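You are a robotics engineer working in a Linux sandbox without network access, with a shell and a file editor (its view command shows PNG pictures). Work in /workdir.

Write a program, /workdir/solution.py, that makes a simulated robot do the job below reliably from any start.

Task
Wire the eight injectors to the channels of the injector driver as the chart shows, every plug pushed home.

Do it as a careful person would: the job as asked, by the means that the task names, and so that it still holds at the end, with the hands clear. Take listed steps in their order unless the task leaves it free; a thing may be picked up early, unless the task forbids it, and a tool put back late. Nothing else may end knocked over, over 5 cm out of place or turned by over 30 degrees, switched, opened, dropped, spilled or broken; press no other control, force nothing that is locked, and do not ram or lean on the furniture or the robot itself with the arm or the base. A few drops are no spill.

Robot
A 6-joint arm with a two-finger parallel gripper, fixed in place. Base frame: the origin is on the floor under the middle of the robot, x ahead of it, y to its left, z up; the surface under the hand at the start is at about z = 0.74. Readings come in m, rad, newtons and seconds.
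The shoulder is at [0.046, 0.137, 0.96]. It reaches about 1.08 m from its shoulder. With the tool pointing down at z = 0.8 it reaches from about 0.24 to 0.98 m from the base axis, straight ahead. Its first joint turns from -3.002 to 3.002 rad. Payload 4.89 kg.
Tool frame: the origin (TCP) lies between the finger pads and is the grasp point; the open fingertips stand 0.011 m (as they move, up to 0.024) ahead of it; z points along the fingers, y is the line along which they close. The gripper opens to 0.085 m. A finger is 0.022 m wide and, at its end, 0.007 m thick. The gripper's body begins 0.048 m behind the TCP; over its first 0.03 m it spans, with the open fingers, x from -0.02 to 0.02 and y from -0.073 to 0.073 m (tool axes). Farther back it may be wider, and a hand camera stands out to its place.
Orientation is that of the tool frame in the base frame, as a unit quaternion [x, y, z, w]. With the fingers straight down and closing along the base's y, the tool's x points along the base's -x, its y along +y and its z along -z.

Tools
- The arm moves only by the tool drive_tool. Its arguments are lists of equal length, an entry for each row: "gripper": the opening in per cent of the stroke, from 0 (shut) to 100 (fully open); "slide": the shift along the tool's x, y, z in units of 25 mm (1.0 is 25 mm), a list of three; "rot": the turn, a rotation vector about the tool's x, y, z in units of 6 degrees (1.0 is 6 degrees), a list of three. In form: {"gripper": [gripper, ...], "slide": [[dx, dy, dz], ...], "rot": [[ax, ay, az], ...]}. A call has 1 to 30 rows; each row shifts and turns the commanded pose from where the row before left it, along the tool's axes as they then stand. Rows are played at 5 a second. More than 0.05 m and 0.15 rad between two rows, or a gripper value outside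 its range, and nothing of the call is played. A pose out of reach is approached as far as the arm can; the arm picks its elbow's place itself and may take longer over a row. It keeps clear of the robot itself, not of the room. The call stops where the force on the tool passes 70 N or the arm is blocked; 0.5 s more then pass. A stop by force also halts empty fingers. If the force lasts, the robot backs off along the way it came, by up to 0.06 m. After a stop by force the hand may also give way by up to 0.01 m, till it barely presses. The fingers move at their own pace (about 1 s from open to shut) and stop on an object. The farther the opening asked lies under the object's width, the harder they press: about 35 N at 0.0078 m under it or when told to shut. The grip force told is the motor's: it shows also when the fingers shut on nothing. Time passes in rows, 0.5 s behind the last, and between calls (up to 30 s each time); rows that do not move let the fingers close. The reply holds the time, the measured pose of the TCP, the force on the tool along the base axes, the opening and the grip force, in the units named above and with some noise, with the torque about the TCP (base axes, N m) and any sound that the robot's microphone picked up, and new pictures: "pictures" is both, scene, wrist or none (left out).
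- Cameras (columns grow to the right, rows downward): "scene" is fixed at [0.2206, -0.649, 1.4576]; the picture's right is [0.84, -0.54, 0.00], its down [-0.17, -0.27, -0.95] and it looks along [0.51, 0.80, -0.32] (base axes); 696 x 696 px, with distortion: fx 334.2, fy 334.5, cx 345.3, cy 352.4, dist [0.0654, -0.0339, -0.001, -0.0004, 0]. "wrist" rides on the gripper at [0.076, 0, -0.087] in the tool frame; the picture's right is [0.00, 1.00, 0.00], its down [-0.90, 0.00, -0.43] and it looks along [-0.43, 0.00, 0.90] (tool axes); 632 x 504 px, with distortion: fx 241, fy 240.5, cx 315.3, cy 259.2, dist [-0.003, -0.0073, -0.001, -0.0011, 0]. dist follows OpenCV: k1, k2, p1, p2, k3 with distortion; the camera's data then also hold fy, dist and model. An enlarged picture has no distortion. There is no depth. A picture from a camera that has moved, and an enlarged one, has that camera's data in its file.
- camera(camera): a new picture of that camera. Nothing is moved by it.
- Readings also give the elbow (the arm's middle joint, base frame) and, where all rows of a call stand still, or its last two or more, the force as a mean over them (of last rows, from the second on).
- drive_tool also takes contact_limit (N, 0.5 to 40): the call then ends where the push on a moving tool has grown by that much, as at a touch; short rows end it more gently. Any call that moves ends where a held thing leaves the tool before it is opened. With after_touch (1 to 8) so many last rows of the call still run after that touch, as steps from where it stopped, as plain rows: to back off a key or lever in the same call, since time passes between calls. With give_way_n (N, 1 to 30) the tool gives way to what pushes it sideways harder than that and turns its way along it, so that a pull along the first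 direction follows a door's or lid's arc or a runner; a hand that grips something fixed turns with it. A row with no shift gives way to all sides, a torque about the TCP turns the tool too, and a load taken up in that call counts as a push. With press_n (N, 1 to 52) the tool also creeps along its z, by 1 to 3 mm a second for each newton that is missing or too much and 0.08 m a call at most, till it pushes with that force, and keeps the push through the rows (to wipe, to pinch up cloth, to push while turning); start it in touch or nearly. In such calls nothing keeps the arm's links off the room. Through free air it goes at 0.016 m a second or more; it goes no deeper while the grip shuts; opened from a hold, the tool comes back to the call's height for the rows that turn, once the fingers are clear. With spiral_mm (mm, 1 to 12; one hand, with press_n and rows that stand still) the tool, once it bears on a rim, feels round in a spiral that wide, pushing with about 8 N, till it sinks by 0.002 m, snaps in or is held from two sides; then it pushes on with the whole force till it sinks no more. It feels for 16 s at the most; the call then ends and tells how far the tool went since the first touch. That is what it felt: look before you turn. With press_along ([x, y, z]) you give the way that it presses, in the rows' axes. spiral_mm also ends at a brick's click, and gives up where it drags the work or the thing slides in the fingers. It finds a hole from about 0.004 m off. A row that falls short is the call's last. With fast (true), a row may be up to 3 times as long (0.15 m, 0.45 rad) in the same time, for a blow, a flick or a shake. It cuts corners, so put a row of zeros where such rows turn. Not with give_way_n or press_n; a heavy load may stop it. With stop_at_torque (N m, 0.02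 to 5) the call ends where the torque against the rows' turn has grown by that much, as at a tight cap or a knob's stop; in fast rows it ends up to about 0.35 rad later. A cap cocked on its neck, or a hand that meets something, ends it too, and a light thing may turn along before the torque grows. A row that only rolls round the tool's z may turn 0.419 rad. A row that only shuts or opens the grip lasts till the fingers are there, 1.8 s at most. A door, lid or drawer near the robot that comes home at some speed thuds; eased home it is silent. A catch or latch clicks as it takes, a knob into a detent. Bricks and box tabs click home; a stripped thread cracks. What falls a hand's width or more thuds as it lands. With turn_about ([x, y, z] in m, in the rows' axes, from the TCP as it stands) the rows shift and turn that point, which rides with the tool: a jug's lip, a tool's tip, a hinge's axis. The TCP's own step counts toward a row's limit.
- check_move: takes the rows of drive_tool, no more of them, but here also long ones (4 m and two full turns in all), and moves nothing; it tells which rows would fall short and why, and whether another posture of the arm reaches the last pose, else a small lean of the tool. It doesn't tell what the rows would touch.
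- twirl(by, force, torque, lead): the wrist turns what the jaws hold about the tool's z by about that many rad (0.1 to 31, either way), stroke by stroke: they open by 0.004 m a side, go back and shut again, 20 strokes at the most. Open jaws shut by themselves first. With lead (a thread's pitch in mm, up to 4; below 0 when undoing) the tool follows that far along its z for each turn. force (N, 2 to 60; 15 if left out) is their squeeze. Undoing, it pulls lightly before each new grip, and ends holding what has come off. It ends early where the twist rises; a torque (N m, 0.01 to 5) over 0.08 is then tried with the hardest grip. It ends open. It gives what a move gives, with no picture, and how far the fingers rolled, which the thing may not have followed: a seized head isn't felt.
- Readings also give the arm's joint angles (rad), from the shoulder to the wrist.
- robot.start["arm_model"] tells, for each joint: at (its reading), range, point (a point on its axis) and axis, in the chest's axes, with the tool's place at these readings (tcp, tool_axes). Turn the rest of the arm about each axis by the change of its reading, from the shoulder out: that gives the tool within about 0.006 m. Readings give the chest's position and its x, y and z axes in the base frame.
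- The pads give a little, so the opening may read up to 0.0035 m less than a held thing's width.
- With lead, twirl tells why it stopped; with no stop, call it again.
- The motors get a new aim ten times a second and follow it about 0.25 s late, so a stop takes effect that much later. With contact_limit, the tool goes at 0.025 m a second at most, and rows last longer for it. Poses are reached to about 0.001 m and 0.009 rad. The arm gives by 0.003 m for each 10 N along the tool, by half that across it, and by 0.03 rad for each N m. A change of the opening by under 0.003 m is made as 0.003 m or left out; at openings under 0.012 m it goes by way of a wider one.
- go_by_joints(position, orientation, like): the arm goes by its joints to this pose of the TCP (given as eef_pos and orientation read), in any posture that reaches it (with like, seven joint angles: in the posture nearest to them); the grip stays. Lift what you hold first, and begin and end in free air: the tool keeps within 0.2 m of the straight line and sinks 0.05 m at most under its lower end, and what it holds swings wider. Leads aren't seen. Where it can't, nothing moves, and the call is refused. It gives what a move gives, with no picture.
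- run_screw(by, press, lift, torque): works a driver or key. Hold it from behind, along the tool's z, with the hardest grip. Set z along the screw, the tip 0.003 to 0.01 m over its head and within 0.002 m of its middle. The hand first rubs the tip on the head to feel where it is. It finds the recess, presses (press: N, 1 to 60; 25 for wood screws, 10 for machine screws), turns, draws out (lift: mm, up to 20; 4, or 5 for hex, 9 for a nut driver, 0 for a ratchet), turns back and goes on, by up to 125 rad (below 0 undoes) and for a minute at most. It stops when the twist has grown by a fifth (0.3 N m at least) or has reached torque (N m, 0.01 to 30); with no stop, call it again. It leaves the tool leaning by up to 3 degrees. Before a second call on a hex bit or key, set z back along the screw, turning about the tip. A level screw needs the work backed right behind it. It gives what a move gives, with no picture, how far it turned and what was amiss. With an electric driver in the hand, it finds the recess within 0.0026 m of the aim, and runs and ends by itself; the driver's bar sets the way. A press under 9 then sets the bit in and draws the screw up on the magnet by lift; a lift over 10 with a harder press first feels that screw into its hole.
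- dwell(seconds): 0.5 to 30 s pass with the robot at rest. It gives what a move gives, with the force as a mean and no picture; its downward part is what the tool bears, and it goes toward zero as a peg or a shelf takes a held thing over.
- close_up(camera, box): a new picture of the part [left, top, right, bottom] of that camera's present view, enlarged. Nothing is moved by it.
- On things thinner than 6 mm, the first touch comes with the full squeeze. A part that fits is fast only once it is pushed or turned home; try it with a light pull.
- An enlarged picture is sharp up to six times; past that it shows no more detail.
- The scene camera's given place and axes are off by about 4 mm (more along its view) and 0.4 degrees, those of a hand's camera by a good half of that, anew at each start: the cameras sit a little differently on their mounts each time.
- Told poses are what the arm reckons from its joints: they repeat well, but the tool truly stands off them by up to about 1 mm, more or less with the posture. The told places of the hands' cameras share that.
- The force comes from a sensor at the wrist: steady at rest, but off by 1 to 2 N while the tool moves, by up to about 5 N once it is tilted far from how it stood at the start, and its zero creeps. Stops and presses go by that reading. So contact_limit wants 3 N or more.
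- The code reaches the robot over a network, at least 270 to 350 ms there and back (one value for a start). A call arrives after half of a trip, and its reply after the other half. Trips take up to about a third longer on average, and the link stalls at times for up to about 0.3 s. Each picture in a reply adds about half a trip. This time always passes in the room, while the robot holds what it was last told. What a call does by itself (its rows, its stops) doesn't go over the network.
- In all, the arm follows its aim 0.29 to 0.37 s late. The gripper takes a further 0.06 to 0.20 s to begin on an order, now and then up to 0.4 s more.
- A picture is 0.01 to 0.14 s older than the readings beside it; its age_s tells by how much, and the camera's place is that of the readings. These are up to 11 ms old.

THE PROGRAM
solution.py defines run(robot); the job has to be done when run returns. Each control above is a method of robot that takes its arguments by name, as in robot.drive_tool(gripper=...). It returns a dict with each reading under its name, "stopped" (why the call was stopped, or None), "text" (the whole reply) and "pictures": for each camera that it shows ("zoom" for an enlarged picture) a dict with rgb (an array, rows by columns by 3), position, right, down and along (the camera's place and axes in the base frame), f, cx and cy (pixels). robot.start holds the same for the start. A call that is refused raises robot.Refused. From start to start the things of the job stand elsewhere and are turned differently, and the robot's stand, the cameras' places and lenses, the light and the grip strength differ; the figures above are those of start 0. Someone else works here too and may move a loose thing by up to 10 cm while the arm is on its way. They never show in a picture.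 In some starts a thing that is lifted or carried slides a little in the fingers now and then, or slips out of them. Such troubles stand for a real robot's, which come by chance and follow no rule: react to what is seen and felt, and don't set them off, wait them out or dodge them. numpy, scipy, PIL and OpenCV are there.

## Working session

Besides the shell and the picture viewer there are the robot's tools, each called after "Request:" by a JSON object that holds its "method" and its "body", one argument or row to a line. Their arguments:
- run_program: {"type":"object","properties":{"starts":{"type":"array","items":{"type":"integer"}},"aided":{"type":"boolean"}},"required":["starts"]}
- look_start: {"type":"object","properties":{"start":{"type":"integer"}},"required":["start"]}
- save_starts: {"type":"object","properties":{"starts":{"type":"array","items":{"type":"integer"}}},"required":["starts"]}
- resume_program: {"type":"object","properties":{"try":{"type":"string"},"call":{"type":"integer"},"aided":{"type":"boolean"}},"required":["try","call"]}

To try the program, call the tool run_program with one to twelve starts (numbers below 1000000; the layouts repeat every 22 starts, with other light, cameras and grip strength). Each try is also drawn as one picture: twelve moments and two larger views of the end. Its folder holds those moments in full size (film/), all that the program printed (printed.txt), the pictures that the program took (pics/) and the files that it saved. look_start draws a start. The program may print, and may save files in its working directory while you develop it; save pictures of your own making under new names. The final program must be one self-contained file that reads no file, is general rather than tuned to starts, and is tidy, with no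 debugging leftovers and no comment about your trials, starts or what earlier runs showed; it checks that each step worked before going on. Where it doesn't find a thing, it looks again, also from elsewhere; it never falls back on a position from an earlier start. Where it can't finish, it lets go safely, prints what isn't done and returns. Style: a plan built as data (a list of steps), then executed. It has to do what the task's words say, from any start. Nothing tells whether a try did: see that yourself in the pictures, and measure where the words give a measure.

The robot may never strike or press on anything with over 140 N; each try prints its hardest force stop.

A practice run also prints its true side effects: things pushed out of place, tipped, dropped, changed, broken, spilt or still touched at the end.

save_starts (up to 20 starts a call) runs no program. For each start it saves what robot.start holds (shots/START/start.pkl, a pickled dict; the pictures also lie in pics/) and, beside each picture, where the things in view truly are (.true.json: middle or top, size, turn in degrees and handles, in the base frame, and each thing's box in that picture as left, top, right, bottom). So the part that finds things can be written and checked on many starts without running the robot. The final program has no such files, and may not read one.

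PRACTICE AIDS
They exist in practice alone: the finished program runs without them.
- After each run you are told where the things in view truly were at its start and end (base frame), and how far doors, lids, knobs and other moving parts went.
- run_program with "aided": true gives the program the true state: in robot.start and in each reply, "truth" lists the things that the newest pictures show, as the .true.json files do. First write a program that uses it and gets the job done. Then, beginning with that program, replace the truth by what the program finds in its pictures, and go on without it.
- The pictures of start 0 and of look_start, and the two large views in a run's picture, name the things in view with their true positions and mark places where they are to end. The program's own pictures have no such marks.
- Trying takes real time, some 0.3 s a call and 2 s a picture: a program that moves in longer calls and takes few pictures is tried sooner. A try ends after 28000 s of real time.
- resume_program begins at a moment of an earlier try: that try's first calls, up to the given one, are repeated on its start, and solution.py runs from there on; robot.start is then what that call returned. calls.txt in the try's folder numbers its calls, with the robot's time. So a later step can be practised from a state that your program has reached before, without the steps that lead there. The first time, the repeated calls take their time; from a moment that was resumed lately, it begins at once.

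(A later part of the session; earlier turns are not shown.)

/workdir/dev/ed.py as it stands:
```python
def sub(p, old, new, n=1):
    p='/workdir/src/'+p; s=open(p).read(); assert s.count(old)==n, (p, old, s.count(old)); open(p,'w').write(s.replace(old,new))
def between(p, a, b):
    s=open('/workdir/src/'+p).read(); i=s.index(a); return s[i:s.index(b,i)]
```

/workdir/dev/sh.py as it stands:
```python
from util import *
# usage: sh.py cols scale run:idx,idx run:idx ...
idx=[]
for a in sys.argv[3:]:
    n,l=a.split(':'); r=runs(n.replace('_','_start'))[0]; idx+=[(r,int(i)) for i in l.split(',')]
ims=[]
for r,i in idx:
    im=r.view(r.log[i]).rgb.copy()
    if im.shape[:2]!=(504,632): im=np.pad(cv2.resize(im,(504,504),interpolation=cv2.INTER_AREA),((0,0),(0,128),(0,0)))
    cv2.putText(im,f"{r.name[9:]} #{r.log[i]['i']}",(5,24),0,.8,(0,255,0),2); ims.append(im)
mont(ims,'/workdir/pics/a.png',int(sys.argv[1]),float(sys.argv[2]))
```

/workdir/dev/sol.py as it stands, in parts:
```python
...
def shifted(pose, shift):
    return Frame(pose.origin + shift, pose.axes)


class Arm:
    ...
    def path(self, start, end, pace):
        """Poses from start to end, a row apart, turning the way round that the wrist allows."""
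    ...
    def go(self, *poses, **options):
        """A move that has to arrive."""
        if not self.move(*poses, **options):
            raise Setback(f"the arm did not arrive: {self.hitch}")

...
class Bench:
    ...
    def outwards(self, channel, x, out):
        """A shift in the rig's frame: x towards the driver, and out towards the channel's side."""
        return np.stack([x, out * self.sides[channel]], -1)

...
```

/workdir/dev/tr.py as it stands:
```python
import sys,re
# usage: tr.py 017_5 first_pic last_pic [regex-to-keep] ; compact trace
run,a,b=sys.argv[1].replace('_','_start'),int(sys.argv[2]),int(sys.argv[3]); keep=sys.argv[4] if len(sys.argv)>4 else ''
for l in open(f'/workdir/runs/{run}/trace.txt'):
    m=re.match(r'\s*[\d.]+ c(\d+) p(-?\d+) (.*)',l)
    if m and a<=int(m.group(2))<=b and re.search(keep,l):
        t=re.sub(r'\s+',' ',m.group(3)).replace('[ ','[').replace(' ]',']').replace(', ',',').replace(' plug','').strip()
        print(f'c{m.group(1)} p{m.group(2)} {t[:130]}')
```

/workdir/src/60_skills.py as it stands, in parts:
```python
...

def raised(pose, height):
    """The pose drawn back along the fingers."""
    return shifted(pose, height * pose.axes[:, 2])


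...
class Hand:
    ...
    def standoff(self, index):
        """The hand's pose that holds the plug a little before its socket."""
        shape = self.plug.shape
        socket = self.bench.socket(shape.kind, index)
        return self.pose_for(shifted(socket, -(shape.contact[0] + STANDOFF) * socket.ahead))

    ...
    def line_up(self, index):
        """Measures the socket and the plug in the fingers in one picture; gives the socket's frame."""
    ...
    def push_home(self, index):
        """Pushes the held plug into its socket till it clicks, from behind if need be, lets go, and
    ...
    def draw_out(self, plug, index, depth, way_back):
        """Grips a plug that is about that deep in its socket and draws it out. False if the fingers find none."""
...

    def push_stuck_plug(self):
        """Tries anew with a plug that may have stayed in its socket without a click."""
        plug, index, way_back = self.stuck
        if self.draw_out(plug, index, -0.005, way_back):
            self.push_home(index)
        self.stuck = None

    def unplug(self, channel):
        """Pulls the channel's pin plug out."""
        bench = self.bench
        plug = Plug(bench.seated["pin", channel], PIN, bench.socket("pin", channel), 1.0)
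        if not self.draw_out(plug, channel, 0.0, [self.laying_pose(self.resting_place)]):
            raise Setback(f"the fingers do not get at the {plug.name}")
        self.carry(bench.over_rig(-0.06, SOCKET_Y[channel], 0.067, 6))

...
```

```bash
cd /workdir && python3 dev/tr.py 023_114 7 14 'mv|STEP|  grip|gap|SETB|snap|pop|held' | cut -c1-110 | head -24; grep gap runs/023_start114/trace.txt | cut -c8-; cd dev; python3 sh.py 4 0.55 023_114:8,9,11,12
```

```text
c16 p7 grip green pin True [159,313,29] -69 12.8
c18 p7 mv draw_in [-93,241,60] 0 F [-0.5,-0.1,0.3] w 13.2
c19 p7 mv bring_to_channel [-48,161,52] 0 F [-0.1,-0.5,0.6] w 13.2
c20 p8 held pin [17.7 0. -24.7] tip [0.1 0. 0.3] [-0.5 1.2 -0.3] 0.82
c24 p8 adv 7.0 [-0.6 -0.2 -1.3] [-24.3 -2.3 2.8] 12.8 heard: snap
c28 p9 gap pin 2.6
c28 p9 SETBACK the green pin stands off its socket
c29 p10 STEP_channel A
c30 p10 mv climb [-40,300,210] 0 F [0.1,0.2,-0.2] w 22.0
c31 p10 mv draw_out [-60,301,68] 0 F [-0.4,0.4,0.4] w 22.0
c34 p10 grip green pin True [-26,161,48] 0 13.2
c35 p10 mv draw_out [-49,161,48] 0 F [-0.1,0.4,1.1] w 13.2 heard: pop
c36 p11 held pin [19. -0. -20.6] tip [2.1 0.2 0.7] [0.2 1.2 0.6] 0.79
c42 p11 adv 11.3 [-1.6 0.5 -3.3] [-36.7 -2.2 2.9] 13.2 heard: snap
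c46 p12 gap pin 2.4
c46 p12 SETBACK the green pin stands off its socket
c47 p13 STEP_channel A
c48 p13 mv climb [-40,300,210] 0 F [0.0,0.3,-0.2] w 22.0
c49 p13 mv draw_out [-60,301,67] 0 F [-0.6,0.2,0.8] w 22.0
c52 p13 grip green pin True [-26,161,48] 0 13.2
c53 p13 mv draw_out [-49,161,48] 0 F [-0.2,0.6,0.9] w 13.2 heard: pop
c54 p14 held pin [19.3 0. -20.4] tip [1.8 0.2 1.] [0.2 1.1 0.3] 0.81
c60 p14 adv 11.1 [-1.9 -0.2 -3.2] [-38.5 -1.8 3.5] 13.2 heard: snap
c28 p9   gap pin 2.6
c46 p12   gap pin 2.4
c64 p15   gap pin 2.4
c80 p18   gap pin 3.0
c98 p21   gap pin 3.0
c114 p24   gap pin 3.4
```

View /workdir/pics/a.png

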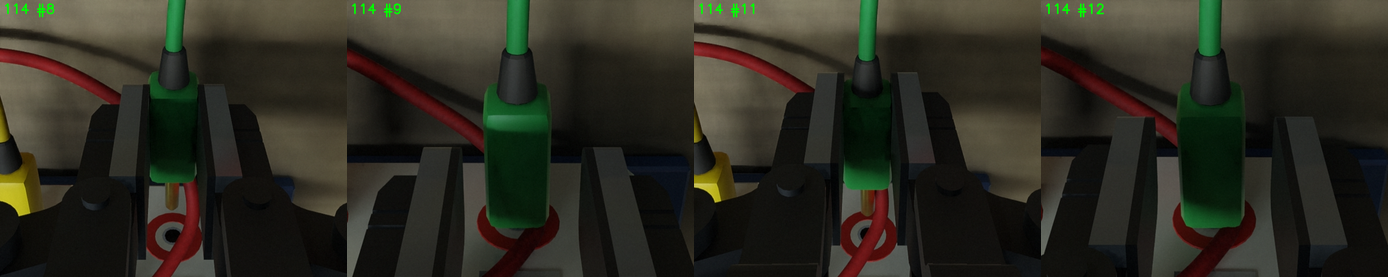

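```bash
cd /workdir && python3 - <<'EOF'
import sys,re; sys.path.insert(0,'dev')
from ed import *
sub('60_skills.py',between('60_skills.py','    def push_stuck_plug(','    def unplug('),'''    def wipe(self, index):
        """Sweeps the held plug across the face of its socket, to push a cord there towards the wired leads."""
        bench = self.bench
        self.line_up(index)
        shifts = [bench.rig.axes[:, :2] @ bench.outwards(index, x, out) for x, out in WIPING_CURVE]
        self.arm.go(*(shifted(self.standoff(index), shift) for shift in shifts), contact_limit=12, rest=1)

    def push_stuck_plug(self):
        """Tries anew with a plug that may have stayed in its socket without being home."""
        plug, index, way_back = self.stuck
        if self.draw_out(plug, index, -0.004, way_back):
            self.wipe(index)
            self.push_home(index)
        self.stuck = None

''')
sub('60_skills.py','''

def raised(''','''WIPING_CURVE = ((-0.025, 0.0), (-0.025, 0.02), (0.009, 0.02), (0.009, -0.02), (0.006, 0.0), (0.0, 0.0))


def raised(''')
EOF
sed -n 1,12p src/60_skills.py; dev/build.sh dev/hooks.py dev/full5.py dev/resume.py && echo built
```

```text
# --------------------------------------------------------------------------- handling plugs

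GRIP_BACK, FINGER_REACH, FINGER_ROOM, RAKE_LENGTH = 0.018, 0.0236, 0.009, 0.04
HOVER, STANDOFF, HOIST_HEIGHT = 0.06, 0.012, 0.53
CARRY_PACE = 0.03
HANG_BACK, TOPPLE = 0.06, 0.035
LAYING_CURVE = ((0.0, 0.44), (0.0, 0.385), (0.36, 0.34), (0.67, 0.29), (0.89, 0.2), (1.0, 0.11))
WIPING_CURVE = ((-0.025, 0.0), (-0.025, 0.02), (0.009, 0.02), (0.009, -0.02), (0.006, 0.0), (0.0, 0.0))


def raised(pose, height):
    """The pose drawn back along the fingers."""
built
```

Request:
{"method": "resume_program", "body": {
  "try": "021_start114",
  "call": 443
}}

```text
start 114: the program ran to its end; ended at 1133 s after 75 calls; force stops 0; side effects: none; picture: runs/024_start114/film.png
truly, at the start (base frame, m): red injector lead middle [0.253, 0.358, 0.743]; red pin plug middle [0.356, 0.312, 0.746], turned -103.0 degrees; red flat plug middle [0.363, 0.353, 0.746], turned -104.0 degrees; blue injector lead middle [0.312, 0.543, 0.743]; blue pin plug middle [0.383, 0.454, 0.746], turned -131.0 degrees; blue flat plug middle [0.408, 0.488, 0.746], turned -131.0 degrees; yellow injector lead middle [0.347, 0.631, 0.743]; yellow pin plug middle [0.417, 0.544, 0.746], turned -133.0 degrees; yellow flat plug middle [0.436, 0.567, 0.746], turned -135.0 degrees; green injector lead middle [0.376, 0.696, 0.743]; green pin plug middle [0.468, 0.631, 0.746], turned -116.0 degrees; green flat plug middle [0.483, 0.667, 0.746], turned -115.0 degrees; white injector lead middle [0.817, -0.019, 0.744]; white pin plug middle [0.704, 0.003, 0.746], turned 70.0 degrees; white flat plug middle [0.724, 0.036, 0.746], turned 70.0 degrees; orange injector lead middle [0.708, 0.031, 0.747]
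truly, at the end (base frame, m): red injector lead middle [0.485, 0.356, 0.803]; red pin plug middle [0.544, 0.308, 0.77], turned -45.0 degrees; red flat plug middle [0.573, 0.401, 0.886], turned -43.0 degrees; blue injector lead middle [0.554, 0.24, 0.838]; blue pin plug middle [0.512, 0.341, 0.77], turned -45.0 degrees; blue flat plug middle [0.704, 0.272, 0.886], turned -45.0 degrees; yellow injector lead middle [0.425, 0.36, 0.829]; yellow pin plug middle [0.479, 0.373, 0.77], turned -45.0 degrees; yellow flat plug middle [0.541, 0.435, 0.886], turned -45.0 degrees; green injector lead middle [0.396, 0.387, 0.843]; green pin plug middle [0.447, 0.406, 0.77], turned -45.0 degrees; green flat plug middle [0.509, 0.467, 0.886], turned -45.0 degrees; white injector lead middle [0.686, 0.122, 0.835]; white pin plug middle [0.674, 0.178, 0.77], turned 148.0 degrees; white flat plug middle [0.736, 0.24, 0.886], turned -45.0 degrees; orange injector lead middle [0.556, 0.249, 0.84]
snaps; 3; pops; 1; thuds; 0; chan A p9: the green pin plug stands off its socket
```

```bash
cd /workdir && python3 dev/tr.py 024_114 9 30 'mv wipe|gap|SETB|snap|pop' | cut -c1-110; cd dev; python3 sh.py 4 0.55 024_114:11,12,13,20; cd ..
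```

```text
c28 p9 gap pin 2.4
c28 p9 SETBACK the green pin stands off its socket
c35 p10 mv draw_out [-49,161,48] 0 F [0.1,-0.0,0.8] w 13.2 heard: pop
c37 p11 mv wipe [-51,162,47] 0 F [-0.1,0.1,0.3] w 12.8
c42 p12 adv 7.0 [-0.3 0. -1.1] [-20.6 -1.3 2.3] 12.8 heard: snap
c46 p13 gap pin 0.0
c68 p20 adv 7.0 [1. 0.2 -1.1] [-17.6 0.1 1.8] 16.8 heard: snap
c72 p21 gap flat -0.6
```

```bash
cd /workdir && cat dev/build.sh && cat dev/hooks.py && cat dev/full5.py && wc -l src/*
```

```text
#!/bin/bash
# usage: dev/build.sh [extra dev files]  -> solution.py
cd /workdir; cat src/*.py "$@" > solution.py; cat src/*.py > dev/sol.py; python3 -m py_compile solution.py


# ---- dev hooks
import pickle, sys, traceback
LOG = []; G = {}
TR = open('trace.txt', 'w')
def T(*a): print(f"{G['p'].t:6.1f} c{G['p'].n} p{len(LOG)-1}", *a, file=TR, flush=True)
class Proxy:
    def __init__(s, robot): s.r = robot; s.n = 0; s.start = robot.start; s.t = 0; s.last = None; s.Refused = robot.Refused; G['p'] = s
    def __getattr__(s, name):
        f = getattr(s.r, name)
        def call(**k):
            s.n += 1; r = f(**k); s.t = r.get('t', s.t); s.last = r
            h = [l for l in r['text'].splitlines() if l.startswith('heard')]
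            if h and name != 'drive_tool': T('   SOUND in', name, h)
            return r
        return call
def callers(n=4):
    fr = sys._getframe(2); names = []
    while fr and len(names) < n: names.append(fr.f_code.co_name); fr = fr.f_back
    return names
def R(p): return np.round(G['b'].rig.from_base(p)*1000).astype(int).tolist() if G['b'].rig else np.round(p, 3).tolist()
def H(fr): return round(np.degrees(wrap(fr.heading - G['b'].rig.heading))) if G['b'].rig else 0
def wrapf(owner, name, after):
    f = owner[name] if isinstance(owner, dict) else getattr(owner, name)
    def g(*a, **k):
        r = f(*a, **k); after(r, *a, **k); return r
    if isinstance(owner, dict): owner[name] = g
    else: setattr(owner, name, g)
def note(**k): LOG[-1].update(k)
def a_look(v, self, points=None, margin=0.0):
    LOG.append(dict(n=self.robot.n, who=callers(5)[1:], pose=(self.pose.origin, self.pose.axes), width=self.width, offset=self.camera_offset.copy(), points=points))
wrapf(Arm, 'look', a_look)
def a_move(ok, self, *poses, **k):
    who = [w for w in callers(7)[1:] if w not in ('g', 'go', 'carry', 'travel')][0]
    h = [l for l in self.reading['text'].splitlines() if l.startswith('heard')]
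    if who == 'advance' and ok and not [x for x in h if 'snap' not in x]: return
    if who in ('view_from', 'grip', 'pick', 'let_go') and ok and not h and np.linalg.norm(self.force) < 3: return
    T('   mv', who, R(self.pose.origin), H(self.pose), 'F', (self.force @ G['b'].rig.axes).round(1).tolist() if G['b'].rig else '', 'w', round(self.width*1e3, 1), *h, (self.hitch or '')[:70])
wrapf(Arm, 'move', a_move)
wrapf(Palette, '__init__', lambda r, self, wood: setattr(self, 'wood', wood))
wrapf(Bench, '__init__', lambda r, self, arm: G.update(b=self))
wrapf(Bench, 'examine', lambda p, *a: (note(colour=p.colour, plug=(p.shape, p.frame.origin, p.frame.axes, p.score)[1:], kind=p.shape.kind, edge=p.shape is FLAT_ON_EDGE), T('  saw', p.name, 'EDGE' if p.shape is FLAT_ON_EDGE else '', R(p.middle), H(p.frame), round(p.score, 2), 'TILT%d' % np.degrees(p.frame.pitch) if p.frame.pitch else '')))
wrapf(globals(), 'trace_lead', lambda r, v, m, pin, flat: (note(colour=pin.colour, ends=[(p.frame.origin, p.frame.axes) for p in (pin, flat)]), T('  trace', pin.colour, np.round(list(r[0].values()), 3), 'touches' if r[1] else 'apart')))
wrapf(globals(), 'fit_socket', lambda r, v, s, kind, *a: T('  socket', kind, (s.from_base(r[0].origin)*1e3).round(1), round(r[1], 2)))
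def a_held(r, v, hand, held, sh):
    note(held=(held.origin, held.axes), kind=sh.kind); tip = [sh.contact[0], 0, 0]
    T('  held', sh.kind, (held.origin*1e3).round(1), 'tip', ((held.from_base(r[0].to_base(tip)) - tip)*1e3).round(1), Rotation.from_matrix(held.axes.T @ r[0].axes).as_euler('ZYX', degrees=True).round(1), round(r[1], 2))
wrapf(globals(), 'fit_held_plug', a_held)
wrapf(Hand, 'advance', lambda r, self, s, d, pace: T('   adv', round(d*1e3, 1), (s.from_base(self.arm.pose.to_base(self.held.origin))*1e3).round(1), (self.arm.force @ s.axes).round(1), round(self.arm.width*1e3, 1), *[l for l in self.arm.reading['text'].splitlines() if l.startswith('heard')]))
wrapf(Job, 'choose_plug', lambda r, self, ch: T(' chose', r[0] and r[0].name, 'draw' if r[1] else 'hoist'))
wrapf(Bench, 'free_lane', lambda r, *a: T(' lane', np.round(np.array(r)*1e3).tolist()))
wrapf(Hand, 'grip', lambda r, self, plug, g: T('  grip', plug.name, r, R(self.arm.pose.origin), H(self.arm.pose), round(self.arm.width*1e3, 1)))
wrapf(Bench, 'empty_seats', lambda r, self: T('  EMPTY', r))
def save():
    bench = G['b']; fr = lambda f: None if f is None else (f.origin, f.axes)
    pickle.dump(dict(log=LOG, rig=fr(bench.rig), chart=fr(bench.chart), wood=getattr(bench.palette, 'wood', None)), open('log.pkl', 'wb'))
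def scene(arm, point, half=0.25, tag=''):
    cam = View(arm.robot.start['pictures']['scene']); u, v = cam.project(point); r = max(58, half*cam.scale(point))
    u, v = np.clip([u, v], r, 695 - r)
    arm.robot.close_up(camera='scene', box=[int(u-r), int(v-r), int(u+r), int(v+r)])
    LOG.append(dict(n=arm.robot.n, who=['scene' + tag, '', '', ''], pose=(arm.pose.origin, arm.pose.axes), width=arm.width, offset=np.zeros(6), points=None))
wrapf(Hand, 'rake', lambda r, self, plug: T('  RAKED', plug.name))
_gap = seat_gap; ACT_ON_GAP = False
def seat_gap(view, socket, shape):
    g = _gap(view, socket, shape); note(seat=(socket.origin, socket.axes), kind=shape.kind); T('  gap', shape.kind, round(g*1e3, 1))
    return g*ACT_ON_GAP
TEST = ''
FORCE = {}; BAD = []
_press, _choose, _succeeds, _run, _come_free = Hand.press, Job.choose_plug, Job.succeeds, run, Hand.come_free
def press(self, socket, clicks):
    key = (self.plug.shape.kind, int(np.argmin(np.abs(SOCKET_Y - self.bench.rig.from_base(socket.origin)[1]))))
    if FORCE.get(key):
        FORCE[key] -= 1; T('FORCED STUCK'); self.advance(socket, -0.003, 0.004)
        self.arm.move(opening=opening_for(self.plug.shape), rest=2); raise Setback('forced')
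    return _press(self, socket, clicks)
Hand.press = press
wrapf(Bench, 'spot_chart', lambda r, self, *a: T(' chart', r, self.chart and (R(self.chart.origin), H(self.chart))))
def succeeds(self, goal, action, *a):
    def act(*a):
        T('STEP', action.__name__, *[CHANNELS[c] for c in a])
        try: return action(*a)
        except self.troubles as e:
            T('SETBACK', e); BAD.append(f'{action.__name__[5:9]} {"".join(CHANNELS[c] for c in a)} p{len(LOG)-1}: {str(e)[:50]}')
            if self.bench.rig: scene(self.arm, self.bench.rig.to_base([-0.03, 0, 0.1]), 0.35)
            raise
    if action.__name__ == 'study_chart' and 'stuck' in TEST:
        k = int(self.bench.rig.origin[0]*1e4) % 4
        if k == 0: FORCE['pin', 5] = 1
        if k == 1: FORCE['flat', 4] = 1
    G['job'] = self
    return _succeeds(self, goal, act, *a)
Job.succeeds = succeeds
_print = print
def print(*a, **k):
    if not str(a[0]).startswith('Setback while'): _print(*a, **k)
def run(robot):
    try: _run(Proxy(robot))
    except Exception: traceback.print_exc(file=TR); print(traceback.format_exc().splitlines()[-1])
    job = G['job']; b = job.bench
    try:
        b.view_from(b.over_rig(-0.1, 0, 0.3, 20), b.rig.to_base([-0.02, 0, 0.08]), 0.2)
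        scene(job.arm, b.rig.to_base([-0.03, 0, 0.1]), 0.3)
    except Exception: traceback.print_exc(file=TR)
    print('snaps', job.arm.heard('snap'), 'pops', job.arm.heard('pop'), 'thuds', job.arm.heard('thud'), *BAD[:4], sep='; ')
    save()
   13 src/00_head.py
  196 src/10_geometry.py
  206 src/20_arm.py
  142 src/30_rig.py
  249 src/40_plugs.py
  233 src/50_bench.py
  322 src/60_skills.py
  200 src/70_job.py
 1561 total
```

```bash
cd /workdir && cat src/00_head.py src/10_geometry.py src/20_arm.py
```

```text
"""Wires eight injectors to the channels of their driver as the chart shows."""

from collections import Counter
from dataclasses import dataclass, replace
from functools import cached_property

import cv2
import numpy as np
from scipy import ndimage, optimize, sparse
from scipy.sparse.csgraph import dijkstra
from scipy.spatial.transform import Rotation


# --------------------------------------------------------------------------- geometry

UP = np.array([0.0, 0.0, 1.0])
MM = 0.001


def unit(vector):
    return vector / np.linalg.norm(vector, axis=-1, keepdims=True)


def wrap(angle):
    return (angle + np.pi) % (2 * np.pi) - np.pi


def level(heading):
    """The level unit vector with this heading."""
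    return np.array([np.cos(heading), np.sin(heading), 0.0])


def attitude(heading, pitch=0.0, roll=0.0):
    """Axes (columns: ahead, left, up) of a thing whose nose is raised by pitch; takes arrays too."""
    angles = np.stack(np.broadcast_arrays(heading, -np.asarray(pitch), roll), -1)
    return Rotation.from_euler("ZYX", angles).as_matrix()


def grid(*axes):
    """All combinations of the values, one a row."""
    return np.stack(np.meshgrid(*axes, indexing="ij"), -1).reshape(-1, len(axes))


def span(half, step):
    count = int(round(half / step))
    return np.arange(-count, count + 1) * step


def along_line(corners, step):
    """Points along a polyline and the line's direction at each."""
    corners = np.asarray(corners, float)
    points, directions = [], []
    for a, b in zip(corners, corners[1:]):
        count = max(1, int(round(np.linalg.norm(b - a) / step)))
        points.append(a + (np.arange(count)[:, None] + 0.5) / count * (b - a))
        directions.append(np.tile(unit(b - a), (count, 1)))
    return np.vstack(points), np.vstack(directions)


def arc(centre, first, second, angles):
    """Points of the circle with these two radius vectors, and its direction at each."""
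    cos, sin = np.cos(angles)[:, None], np.sin(angles)[:, None]
    return centre + cos * first + sin * second, unit(cos * second - sin * first)


def stacked(parts):
    """Joins a list of (points, directions, ...) tuples, column by column."""
    return tuple(np.vstack(column) for column in zip(*parts))


class Frame:
    """An origin and axes (columns) in the base frame."""

    def __init__(self, origin, axes):
        self.origin, self.axes = np.asarray(origin, float), np.asarray(axes, float)

    def to_base(self, points):
        return self.origin + np.asarray(points, float) @ self.axes.T

    def from_base(self, points):
        return (np.asarray(points, float) - self.origin) @ self.axes

    @property
    def ahead(self):
        return self.axes[:, 0]

    @property
    def heading(self):
        return float(np.arctan2(self.axes[1, 0], self.axes[0, 0]))

    @property
    def pitch(self):
        return float(np.arcsin(self.axes[2, 0]))


# --------------------------------------------------------------------------- pictures

class View:
    """A picture with its camera, corrected by offset: a shift and a turn in the camera's axes."""

    def __init__(self, picture, offset=np.zeros(6)):
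        self.rgb = picture.get("rgb")
        told = np.array([picture["right"], picture["down"], picture["along"]], float).T
        self.eye = np.asarray(picture["position"], float) + told @ offset[:3]
        self.axes = told @ Rotation.from_rotvec(offset[3:]).as_matrix()
        self.focal = np.array([picture["f"], picture.get("fy", picture["f"])], float)
        self.centre = np.array([picture["cx"], picture["cy"]], float)
        self.dist = picture.get("dist")

    def project(self, points):
        local = (np.asarray(points) - self.eye) @ self.axes
        xy = local[..., :2] / np.maximum(local[..., 2:], 1e-3)
        if self.dist is not None:
            k1, k2, p1, p2, k3 = self.dist
            x, y = xy[..., 0], xy[..., 1]
            r2 = np.minimum(x * x + y * y, 3.5)
            gain = 1 + r2 * (k1 + r2 * (k2 + r2 * k3))
            xy = np.stack([x * gain + 2 * p1 * x * y + p2 * (r2 + 2 * x * x),
                           y * gain + p1 * (r2 + 2 * y * y) + 2 * p2 * x * y], -1)
        return xy * self.focal + self.centre

    def inside(self, pixels, margin=1):
        size = np.array(self.rgb.shape[1::-1])
        return np.all((pixels >= margin) & (pixels <= size - 1 - margin), -1)

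    def scale(self, point):
        """Pixels to the metre at that point."""
        return self.focal[0] / ((point - self.eye) @ self.axes[:, 2])

    def normals(self, points, directions):
        """Pixels of the points of an edge, and the edge's normals in the picture."""
        pixels = self.project(points)
        tangent = unit(self.project(points + 1e-4 * directions) - pixels + 1e-12)
        return pixels, np.stack([-tangent[..., 1], tangent[..., 0]], -1)

    @cached_property
    def smooth(self):
        return cv2.GaussianBlur(self.rgb.astype(np.float32), (0, 0), 0.8) + 12.0

    @cached_property
    def tone(self):
        """Logarithmic colours, in which light and colour cast are mere offsets."""
        return np.log(self.smooth)

    @cached_property
    def slopes(self):
        return [cv2.GaussianBlur(np.gradient(self.tone, axis=axis), (0, 0), 1.5) for axis in (1, 0)]

    def contrast(self, pixels, normals):
        """How clear an edge with these normals is at each of the pixels (0 to 1)."""
        change = sum(sample(slope, pixels) * normals[:, k, None] for k, slope in enumerate(self.slopes))
        return 1 - 0.04 / (np.linalg.norm(change, axis=-1) + 0.04)

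    def flat(self, frame, rows, columns, image=None):
        """The picture as it lies in the frame's xy plane, and where that plane is in view."""
        pixels = self.project(frame.to_base(grid(rows, columns, [0.0])))
        pixels = pixels.reshape(len(rows), len(columns), 2)
        return sample(self.tone if image is None else image, pixels), self.inside(pixels)


def sample(image, pixels):
    """The image's values at an array of (column, row) places."""
    places = np.clip(pixels, -1e4, 1e4).astype(np.float32).reshape(-1, 2)
    width = 1024
    padded = np.resize(places, (len(places) // width + 1, width, 2))
    values = cv2.remap(image, padded, None, cv2.INTER_LINEAR, borderMode=cv2.BORDER_REPLICATE)
    return values.reshape(-1, *image.shape[2:])[:len(places)].reshape(pixels.shape[:-1] + image.shape[2:])


def fit_edges(view, model, start, sigma, reaches, floor=0.02):
    """Moves a model onto the picture's edges.

    model(values) gives points on its edges, their directions and, for each, the way the tone
    changes across it (zeros for any way). sigma tells how far each value may stray from start, and
    reaches how many pixels each round searches. Returns the values and the share of edges found.
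    """
    start, sigma = np.asarray(start, float), np.asarray(sigma, float)
    values, found = start.copy(), 0.0
    for reach in reaches:
        points, directions, change = model(values)
        pixels, normals = view.normals(points, directions)
        steps = span(reach + 1, 0.5)
        profile = sample(view.smooth, pixels[:, None] + steps[:, None] * normals[:, None])
        slope = (profile[:, 2:] - profile[:, :-2]) / profile.mean(1, keepdims=True)
        strength = np.where(change.any(1)[:, None], np.einsum("nsc,nc->ns", slope, change),
                            np.linalg.norm(slope, axis=2))
        steps = steps[1:-1]
        peak = (strength[:, 1:-1] >= strength[:, :-2]) & (strength[:, 1:-1] > strength[:, 2:])
        merit = peak * np.sqrt(np.maximum(strength[:, 1:-1], 0)) * np.exp(-(steps[1:-1] / reach) ** 2)
        best = 1 + merit.argmax(1)
        before, top, after = (strength[np.arange(len(best)), best + k] for k in (-1, 0, 1))
        offset = steps[best] + 0.25 * (before - after) / np.minimum(before - 2 * top + after, -1e-9)
        valid = (merit.max(1) > 0) & (top > floor) & view.inside(pixels, 2)
        offset = np.where(valid, offset, 0.0)
        trust = valid * np.minimum(top / (4 * floor), 1.0)
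        jacobian = np.stack([
            np.sum((view.project(model(values + 1e-3 * sigma * axis)[0]) - pixels) * normals, 1) * 1e3
            for axis in np.eye(len(values))], 1)
        step = np.zeros(len(values))
        for tolerance in (1.0, 0.5, 0.3, 0.3):
            miss = (offset - jacobian @ step) / max(tolerance * reach, 0.7)
            weight = trust / (1 + miss ** 2) ** 2 * 2 / reach ** 2
            step = np.linalg.solve(jacobian.T @ (jacobian * weight[:, None]) + np.eye(len(values)),
                                   jacobian.T @ (weight * offset) - (values - start) / sigma)
        values = values + step * sigma
        found = float(np.mean(valid & (np.abs(offset - jacobian @ step) < 1.5)))
    return values, found


# --------------------------------------------------------------------------- the arm
# A pose of the hand is a Frame at the TCP: ahead is the way the camera faces, up is up the fingers.

TOOL_AXES = np.diag([-1.0, 1.0, -1.0])
STROKE = 0.0853
GIVE = 0.00032
ROW_SHIFT, ROW_TURN = 0.048, 0.14
UPPER_ARM, FOREARM, WRIST_SIDE, WRIST_AHEAD, HAND_LENGTH = 0.425, 0.392, 0.134, 0.100, 0.242


class Setback(Exception):
    """A step did not work as planned."""


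def hand_pose(place, heading, pitch=0.0, roll=0.0):
    """Fingers down, rolled about the heading, then leaning forward by pitch."""
    return Frame(place, Rotation.from_euler("ZXY", [heading, roll, -pitch]).as_matrix())


def shifted(pose, shift):
    return Frame(pose.origin + shift, pose.axes)


class Arm:
    """Drives the hand to poses in the base frame and takes pictures with its camera."""

    def __init__(self, robot):
        self.robot = robot
        self.reading = robot.start
        model = robot.start["arm_model"]
        self.shoulder = np.array(model["point"][0]) + robot.start["chest position"]
        self.wrist_range = model["range"][-1][1]
        self.aim = self.pose
        self.opening = STROKE
        self.hitch = None
        self.sounds = []
        self.lens = {k: v for k, v in robot.start["pictures"]["wrist"].items() if k != "rgb"}
        self.picture_size = np.array(robot.start["pictures"]["wrist"]["rgb"].shape[1::-1])
        start = Frame(self.pose.origin, np.array(model["tool_axes"]).T @ TOOL_AXES)
        camera = View(self.lens)
        self.mount = Frame(start.from_base(camera.eye), start.axes.T @ camera.axes)
        self.camera_offset = np.zeros(6)

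    @property
    def pose(self):
        axes = Rotation.from_quat(self.reading["orientation"]).as_matrix()
        return Frame(self.reading["eef_pos"], axes @ TOOL_AXES)

    @property
    def force(self):
        return np.array(self.reading.get("mean force", self.reading["force"]))

    @property
    def width(self):
        return self.reading["width"]

    def posture(self, pose):
        """For this pose: the first and the last joint's angle, and where the forearm ends."""
        wrist = pose.to_base([0, 0, HAND_LENGTH]) - self.shoulder
        base = np.arctan2(wrist[1], wrist[0]) - np.arcsin(min(1.0, WRIST_SIDE / np.hypot(*wrist[:2])))
        side = level(base + np.pi / 2)
        ahead = unit(np.cross(side, pose.axes[:, 2]))
        twist = np.arctan2(ahead @ pose.axes[:, 1], ahead @ pose.axes[:, 0])
        return base, twist, wrist - WRIST_AHEAD * ahead - WRIST_SIDE * side

    def reaches(self, pose, spare=0.008):
        """Whether the arm gets there with reach to spare and its elbow clear of the robot's body."""
        base, _, forearm_end = self.posture(pose)
        reach = np.linalg.norm(forearm_end)
        if not 0.17 < reach < UPPER_ARM + FOREARM - spare:
            return False
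        bend = np.arccos((UPPER_ARM ** 2 + reach ** 2 - FOREARM ** 2) / (2 * UPPER_ARM * reach))
        lean_back = bend - np.arctan2(forearm_end @ level(base), forearm_end[2])
        return lean_back < 0.55 and UPPER_ARM * np.sin(lean_back) * abs(np.sin(base)) < 0.08

    def turns_to(self, pose):
        """Whether the last joint stays well within its range in this pose."""
        return abs(self.posture(pose)[1]) < self.wrist_range - 0.12

    def nearest_reached(self, pose, most_lean=0):
        """The pose, leaning out by up to so many degrees and drawn towards the middle of the arm's
        range as far as need be."""
        out = unit((pose.origin - self.shoulder) * [1, 1, 0])
        inward = self.shoulder + 0.55 * out + 0.05 * UP - pose.origin
        leans = Rotation.from_rotvec(np.outer(np.arange(0, most_lean + 1, 10), np.cross(out, UP)), degrees=True)
        poses = (Frame(pose.origin + part * inward, lean @ pose.axes)
                 for part in np.linspace(0, 1, 41) for lean in leans.as_matrix())
        return next((near for near in poses if self.reaches(near, 0.015)), pose)

    def path(self, start, end, pace):
        """Poses from start to end, a row apart, turning the way round that the wrist allows."""
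        first, last = (Rotation.from_matrix(pose.axes).as_euler("ZXY") for pose in (start, end))
        (base0, twist0, _), (base1, twist1, _) = self.posture(start), self.posture(end)
        expected = (base1 - base0) - (twist1 - twist0)
        turn = last - first
        turn[0] = expected + wrap(turn[0] - expected)
        shift = end.origin - start.origin
        turned = np.hypot(abs(turn[0]) + abs(turn[1] * np.sin(first[2])), np.linalg.norm(turn[1:]))
        count = max(1, int(np.ceil(max(np.linalg.norm(shift) / pace, turned / ROW_TURN))))
        return [Frame(start.origin + part * shift, Rotation.from_euler("ZXY", first + part * turn).as_matrix())
                for part in np.arange(1, count + 1) / count]

    def route(self, start, end, pace, detours=2):
        """The path from start to end, bent inwards where it would leave the arm's range."""
        poses = self.path(start, end, pace)
        beyond = [pose for pose in poses[:-1] if not self.reaches(pose, 0.004)]
        if not beyond or not detours:
            return poses
        via = self.nearest_reached(beyond[len(beyond) // 2])
        return self.route(start, via, pace, detours - 1) + self.route(via, end, pace, detours - 1)

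    def move(self, *poses, opening=None, pace=ROW_SHIFT, rest=0, **options):
        """Goes through the poses in straight lines, then rests some rows. False if it did not arrive."""
        if opening is not None:
            self.opening = opening
        steps = [self.aim]
        for pose in poses:
            steps += self.route(steps[-1], pose, pace)
        steps += [steps[-1]] * rest
        for first in range(0, len(steps) - 1, 30):
            pairs = list(zip(steps[first:first + 30], steps[first + 1:first + 31]))
            self.note(self.robot.drive_tool(
                gripper=[min(100.0, 100 * self.opening / STROKE)] * len(pairs),
                slide=[(TOOL_AXES @ a.from_base(b.origin) / 0.025).tolist() for a, b in pairs],
                rot=[(TOOL_AXES @ Rotation.from_matrix(a.axes.T @ b.axes).as_rotvec(degrees=True) / 6).tolist()
                     for a, b in pairs], **options))
            self.aim, self.hitch = pairs[-1][1], self.reading["stopped"]
            miss = np.linalg.norm(self.pose.origin - self.aim.origin)
            if poses and miss > 0.005 + 1.3 * GIVE * np.linalg.norm(self.force):
                self.hitch = self.hitch or "it fell short"
            if self.hitch:
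                self.aim = self.pose
                return False
        if poses:
            self.correct_aim()
        return True

    def correct_aim(self):
        """Keeps the reckoned aim from drifting off the arm's own, which shows where nothing pushes."""
        if np.linalg.norm(self.force) < 2.0:
            turn = Rotation.from_matrix(self.pose.axes @ self.aim.axes.T).as_rotvec()
            self.aim = Frame(self.aim.origin + 0.3 * (self.pose.origin - self.aim.origin),
                             Rotation.from_rotvec(0.3 * turn).as_matrix() @ self.aim.axes)

    def go(self, *poses, **options):
        """A move that has to arrive."""
        if not self.move(*poses, **options):
            raise Setback(f"the arm did not arrive: {self.hitch}")

    def note(self, reading):
        self.reading = reading
        self.sounds += [line for line in reading["text"].splitlines() if line.startswith("heard")]

    def heard(self, sound):
        """How often that sound has been heard so far."""
        return sum(line.count(sound) for line in self.sounds)

    def camera_at(self, pose):
        """The hand camera, without a picture, as it stands in this pose."""
        right, down, along = (pose.axes @ self.mount.axes).T
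        place = pose.to_base(self.mount.origin)
        return View({**self.lens, "position": place, "right": right, "down": down, "along": along},
                    self.camera_offset)

    def look(self, points=None, margin=0.0):
        """A picture, enlarged so that it holds the points with a margin (in metres) round them."""
        if points is None:
            return View(self.robot.camera(camera="wrist")["pictures"]["wrist"], self.camera_offset)
        camera = self.camera_at(self.pose)
        points = np.atleast_2d(points)
        pixels = camera.project(points)
        low, high = pixels.min(0), pixels.max(0)
        size = high - low + 2 * margin * abs(camera.scale(points.mean(0)))
        size = self.picture_size * np.clip(np.max(size / self.picture_size), 1 / 6, 1)
        corner = np.clip((low + high - size) / 2, 0, self.picture_size - size)
        reply = self.robot.close_up(camera="wrist", box=[int(v) for v in (*corner, *(corner + size))])
        return View(reply["pictures"]["zoom"], self.camera_offset)


def finger_outline(width):
    """The edges of the two open fingertips that the hand camera sees, in the hand's frame."""
    half, tip, thick, corner = 0.0109, -0.011, 0.0066, 0.005
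    parts = []
    for side in (1, -1):
        inner, outer = side * width / 2, side * (width / 2 + thick)
        brow = corner * np.array([0.17, 0, 0.44]) + [-half, 0, tip]
        parts += [along_line([[half, inner, 0.015], [half, inner, tip + corner]], MM),
                  arc([half - corner, inner, tip + corner], [corner, 0, 0], [0, 0, -corner], np.arange(0.1, 1.5, 0.17)),
                  along_line([[half - corner, inner, tip], [corner - half, inner, tip]], MM),
                  along_line([brow + [0, inner + side * MM, 0], brow + [0, outer - side * MM, 0]], 0.5 * MM),
                  along_line([[-half, outer, tip + corner], [-half, outer, 0.015]], MM)]
    return stacked(parts)


def camera_offset(view, hand, width):
    """How the camera truly sits on its mount, from the open fingertips, and the share of them found."""
    points, directions = finger_outline(width)
    points, directions = hand.to_base(points) - view.eye, directions @ hand.axes.T

    def model(offset):
        turn = view.axes @ Rotation.from_rotvec(offset[3:]).as_matrix() @ view.axes.T
        return view.eye + (points - view.axes @ offset[:3]) @ turn, directions @ turn, np.zeros_like(points)

    return fit_edges(view, model, np.zeros(6), [0.003] * 3 + [0.004] * 3, (30, 20, 15, 8, 4, 2, 1.5))
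```

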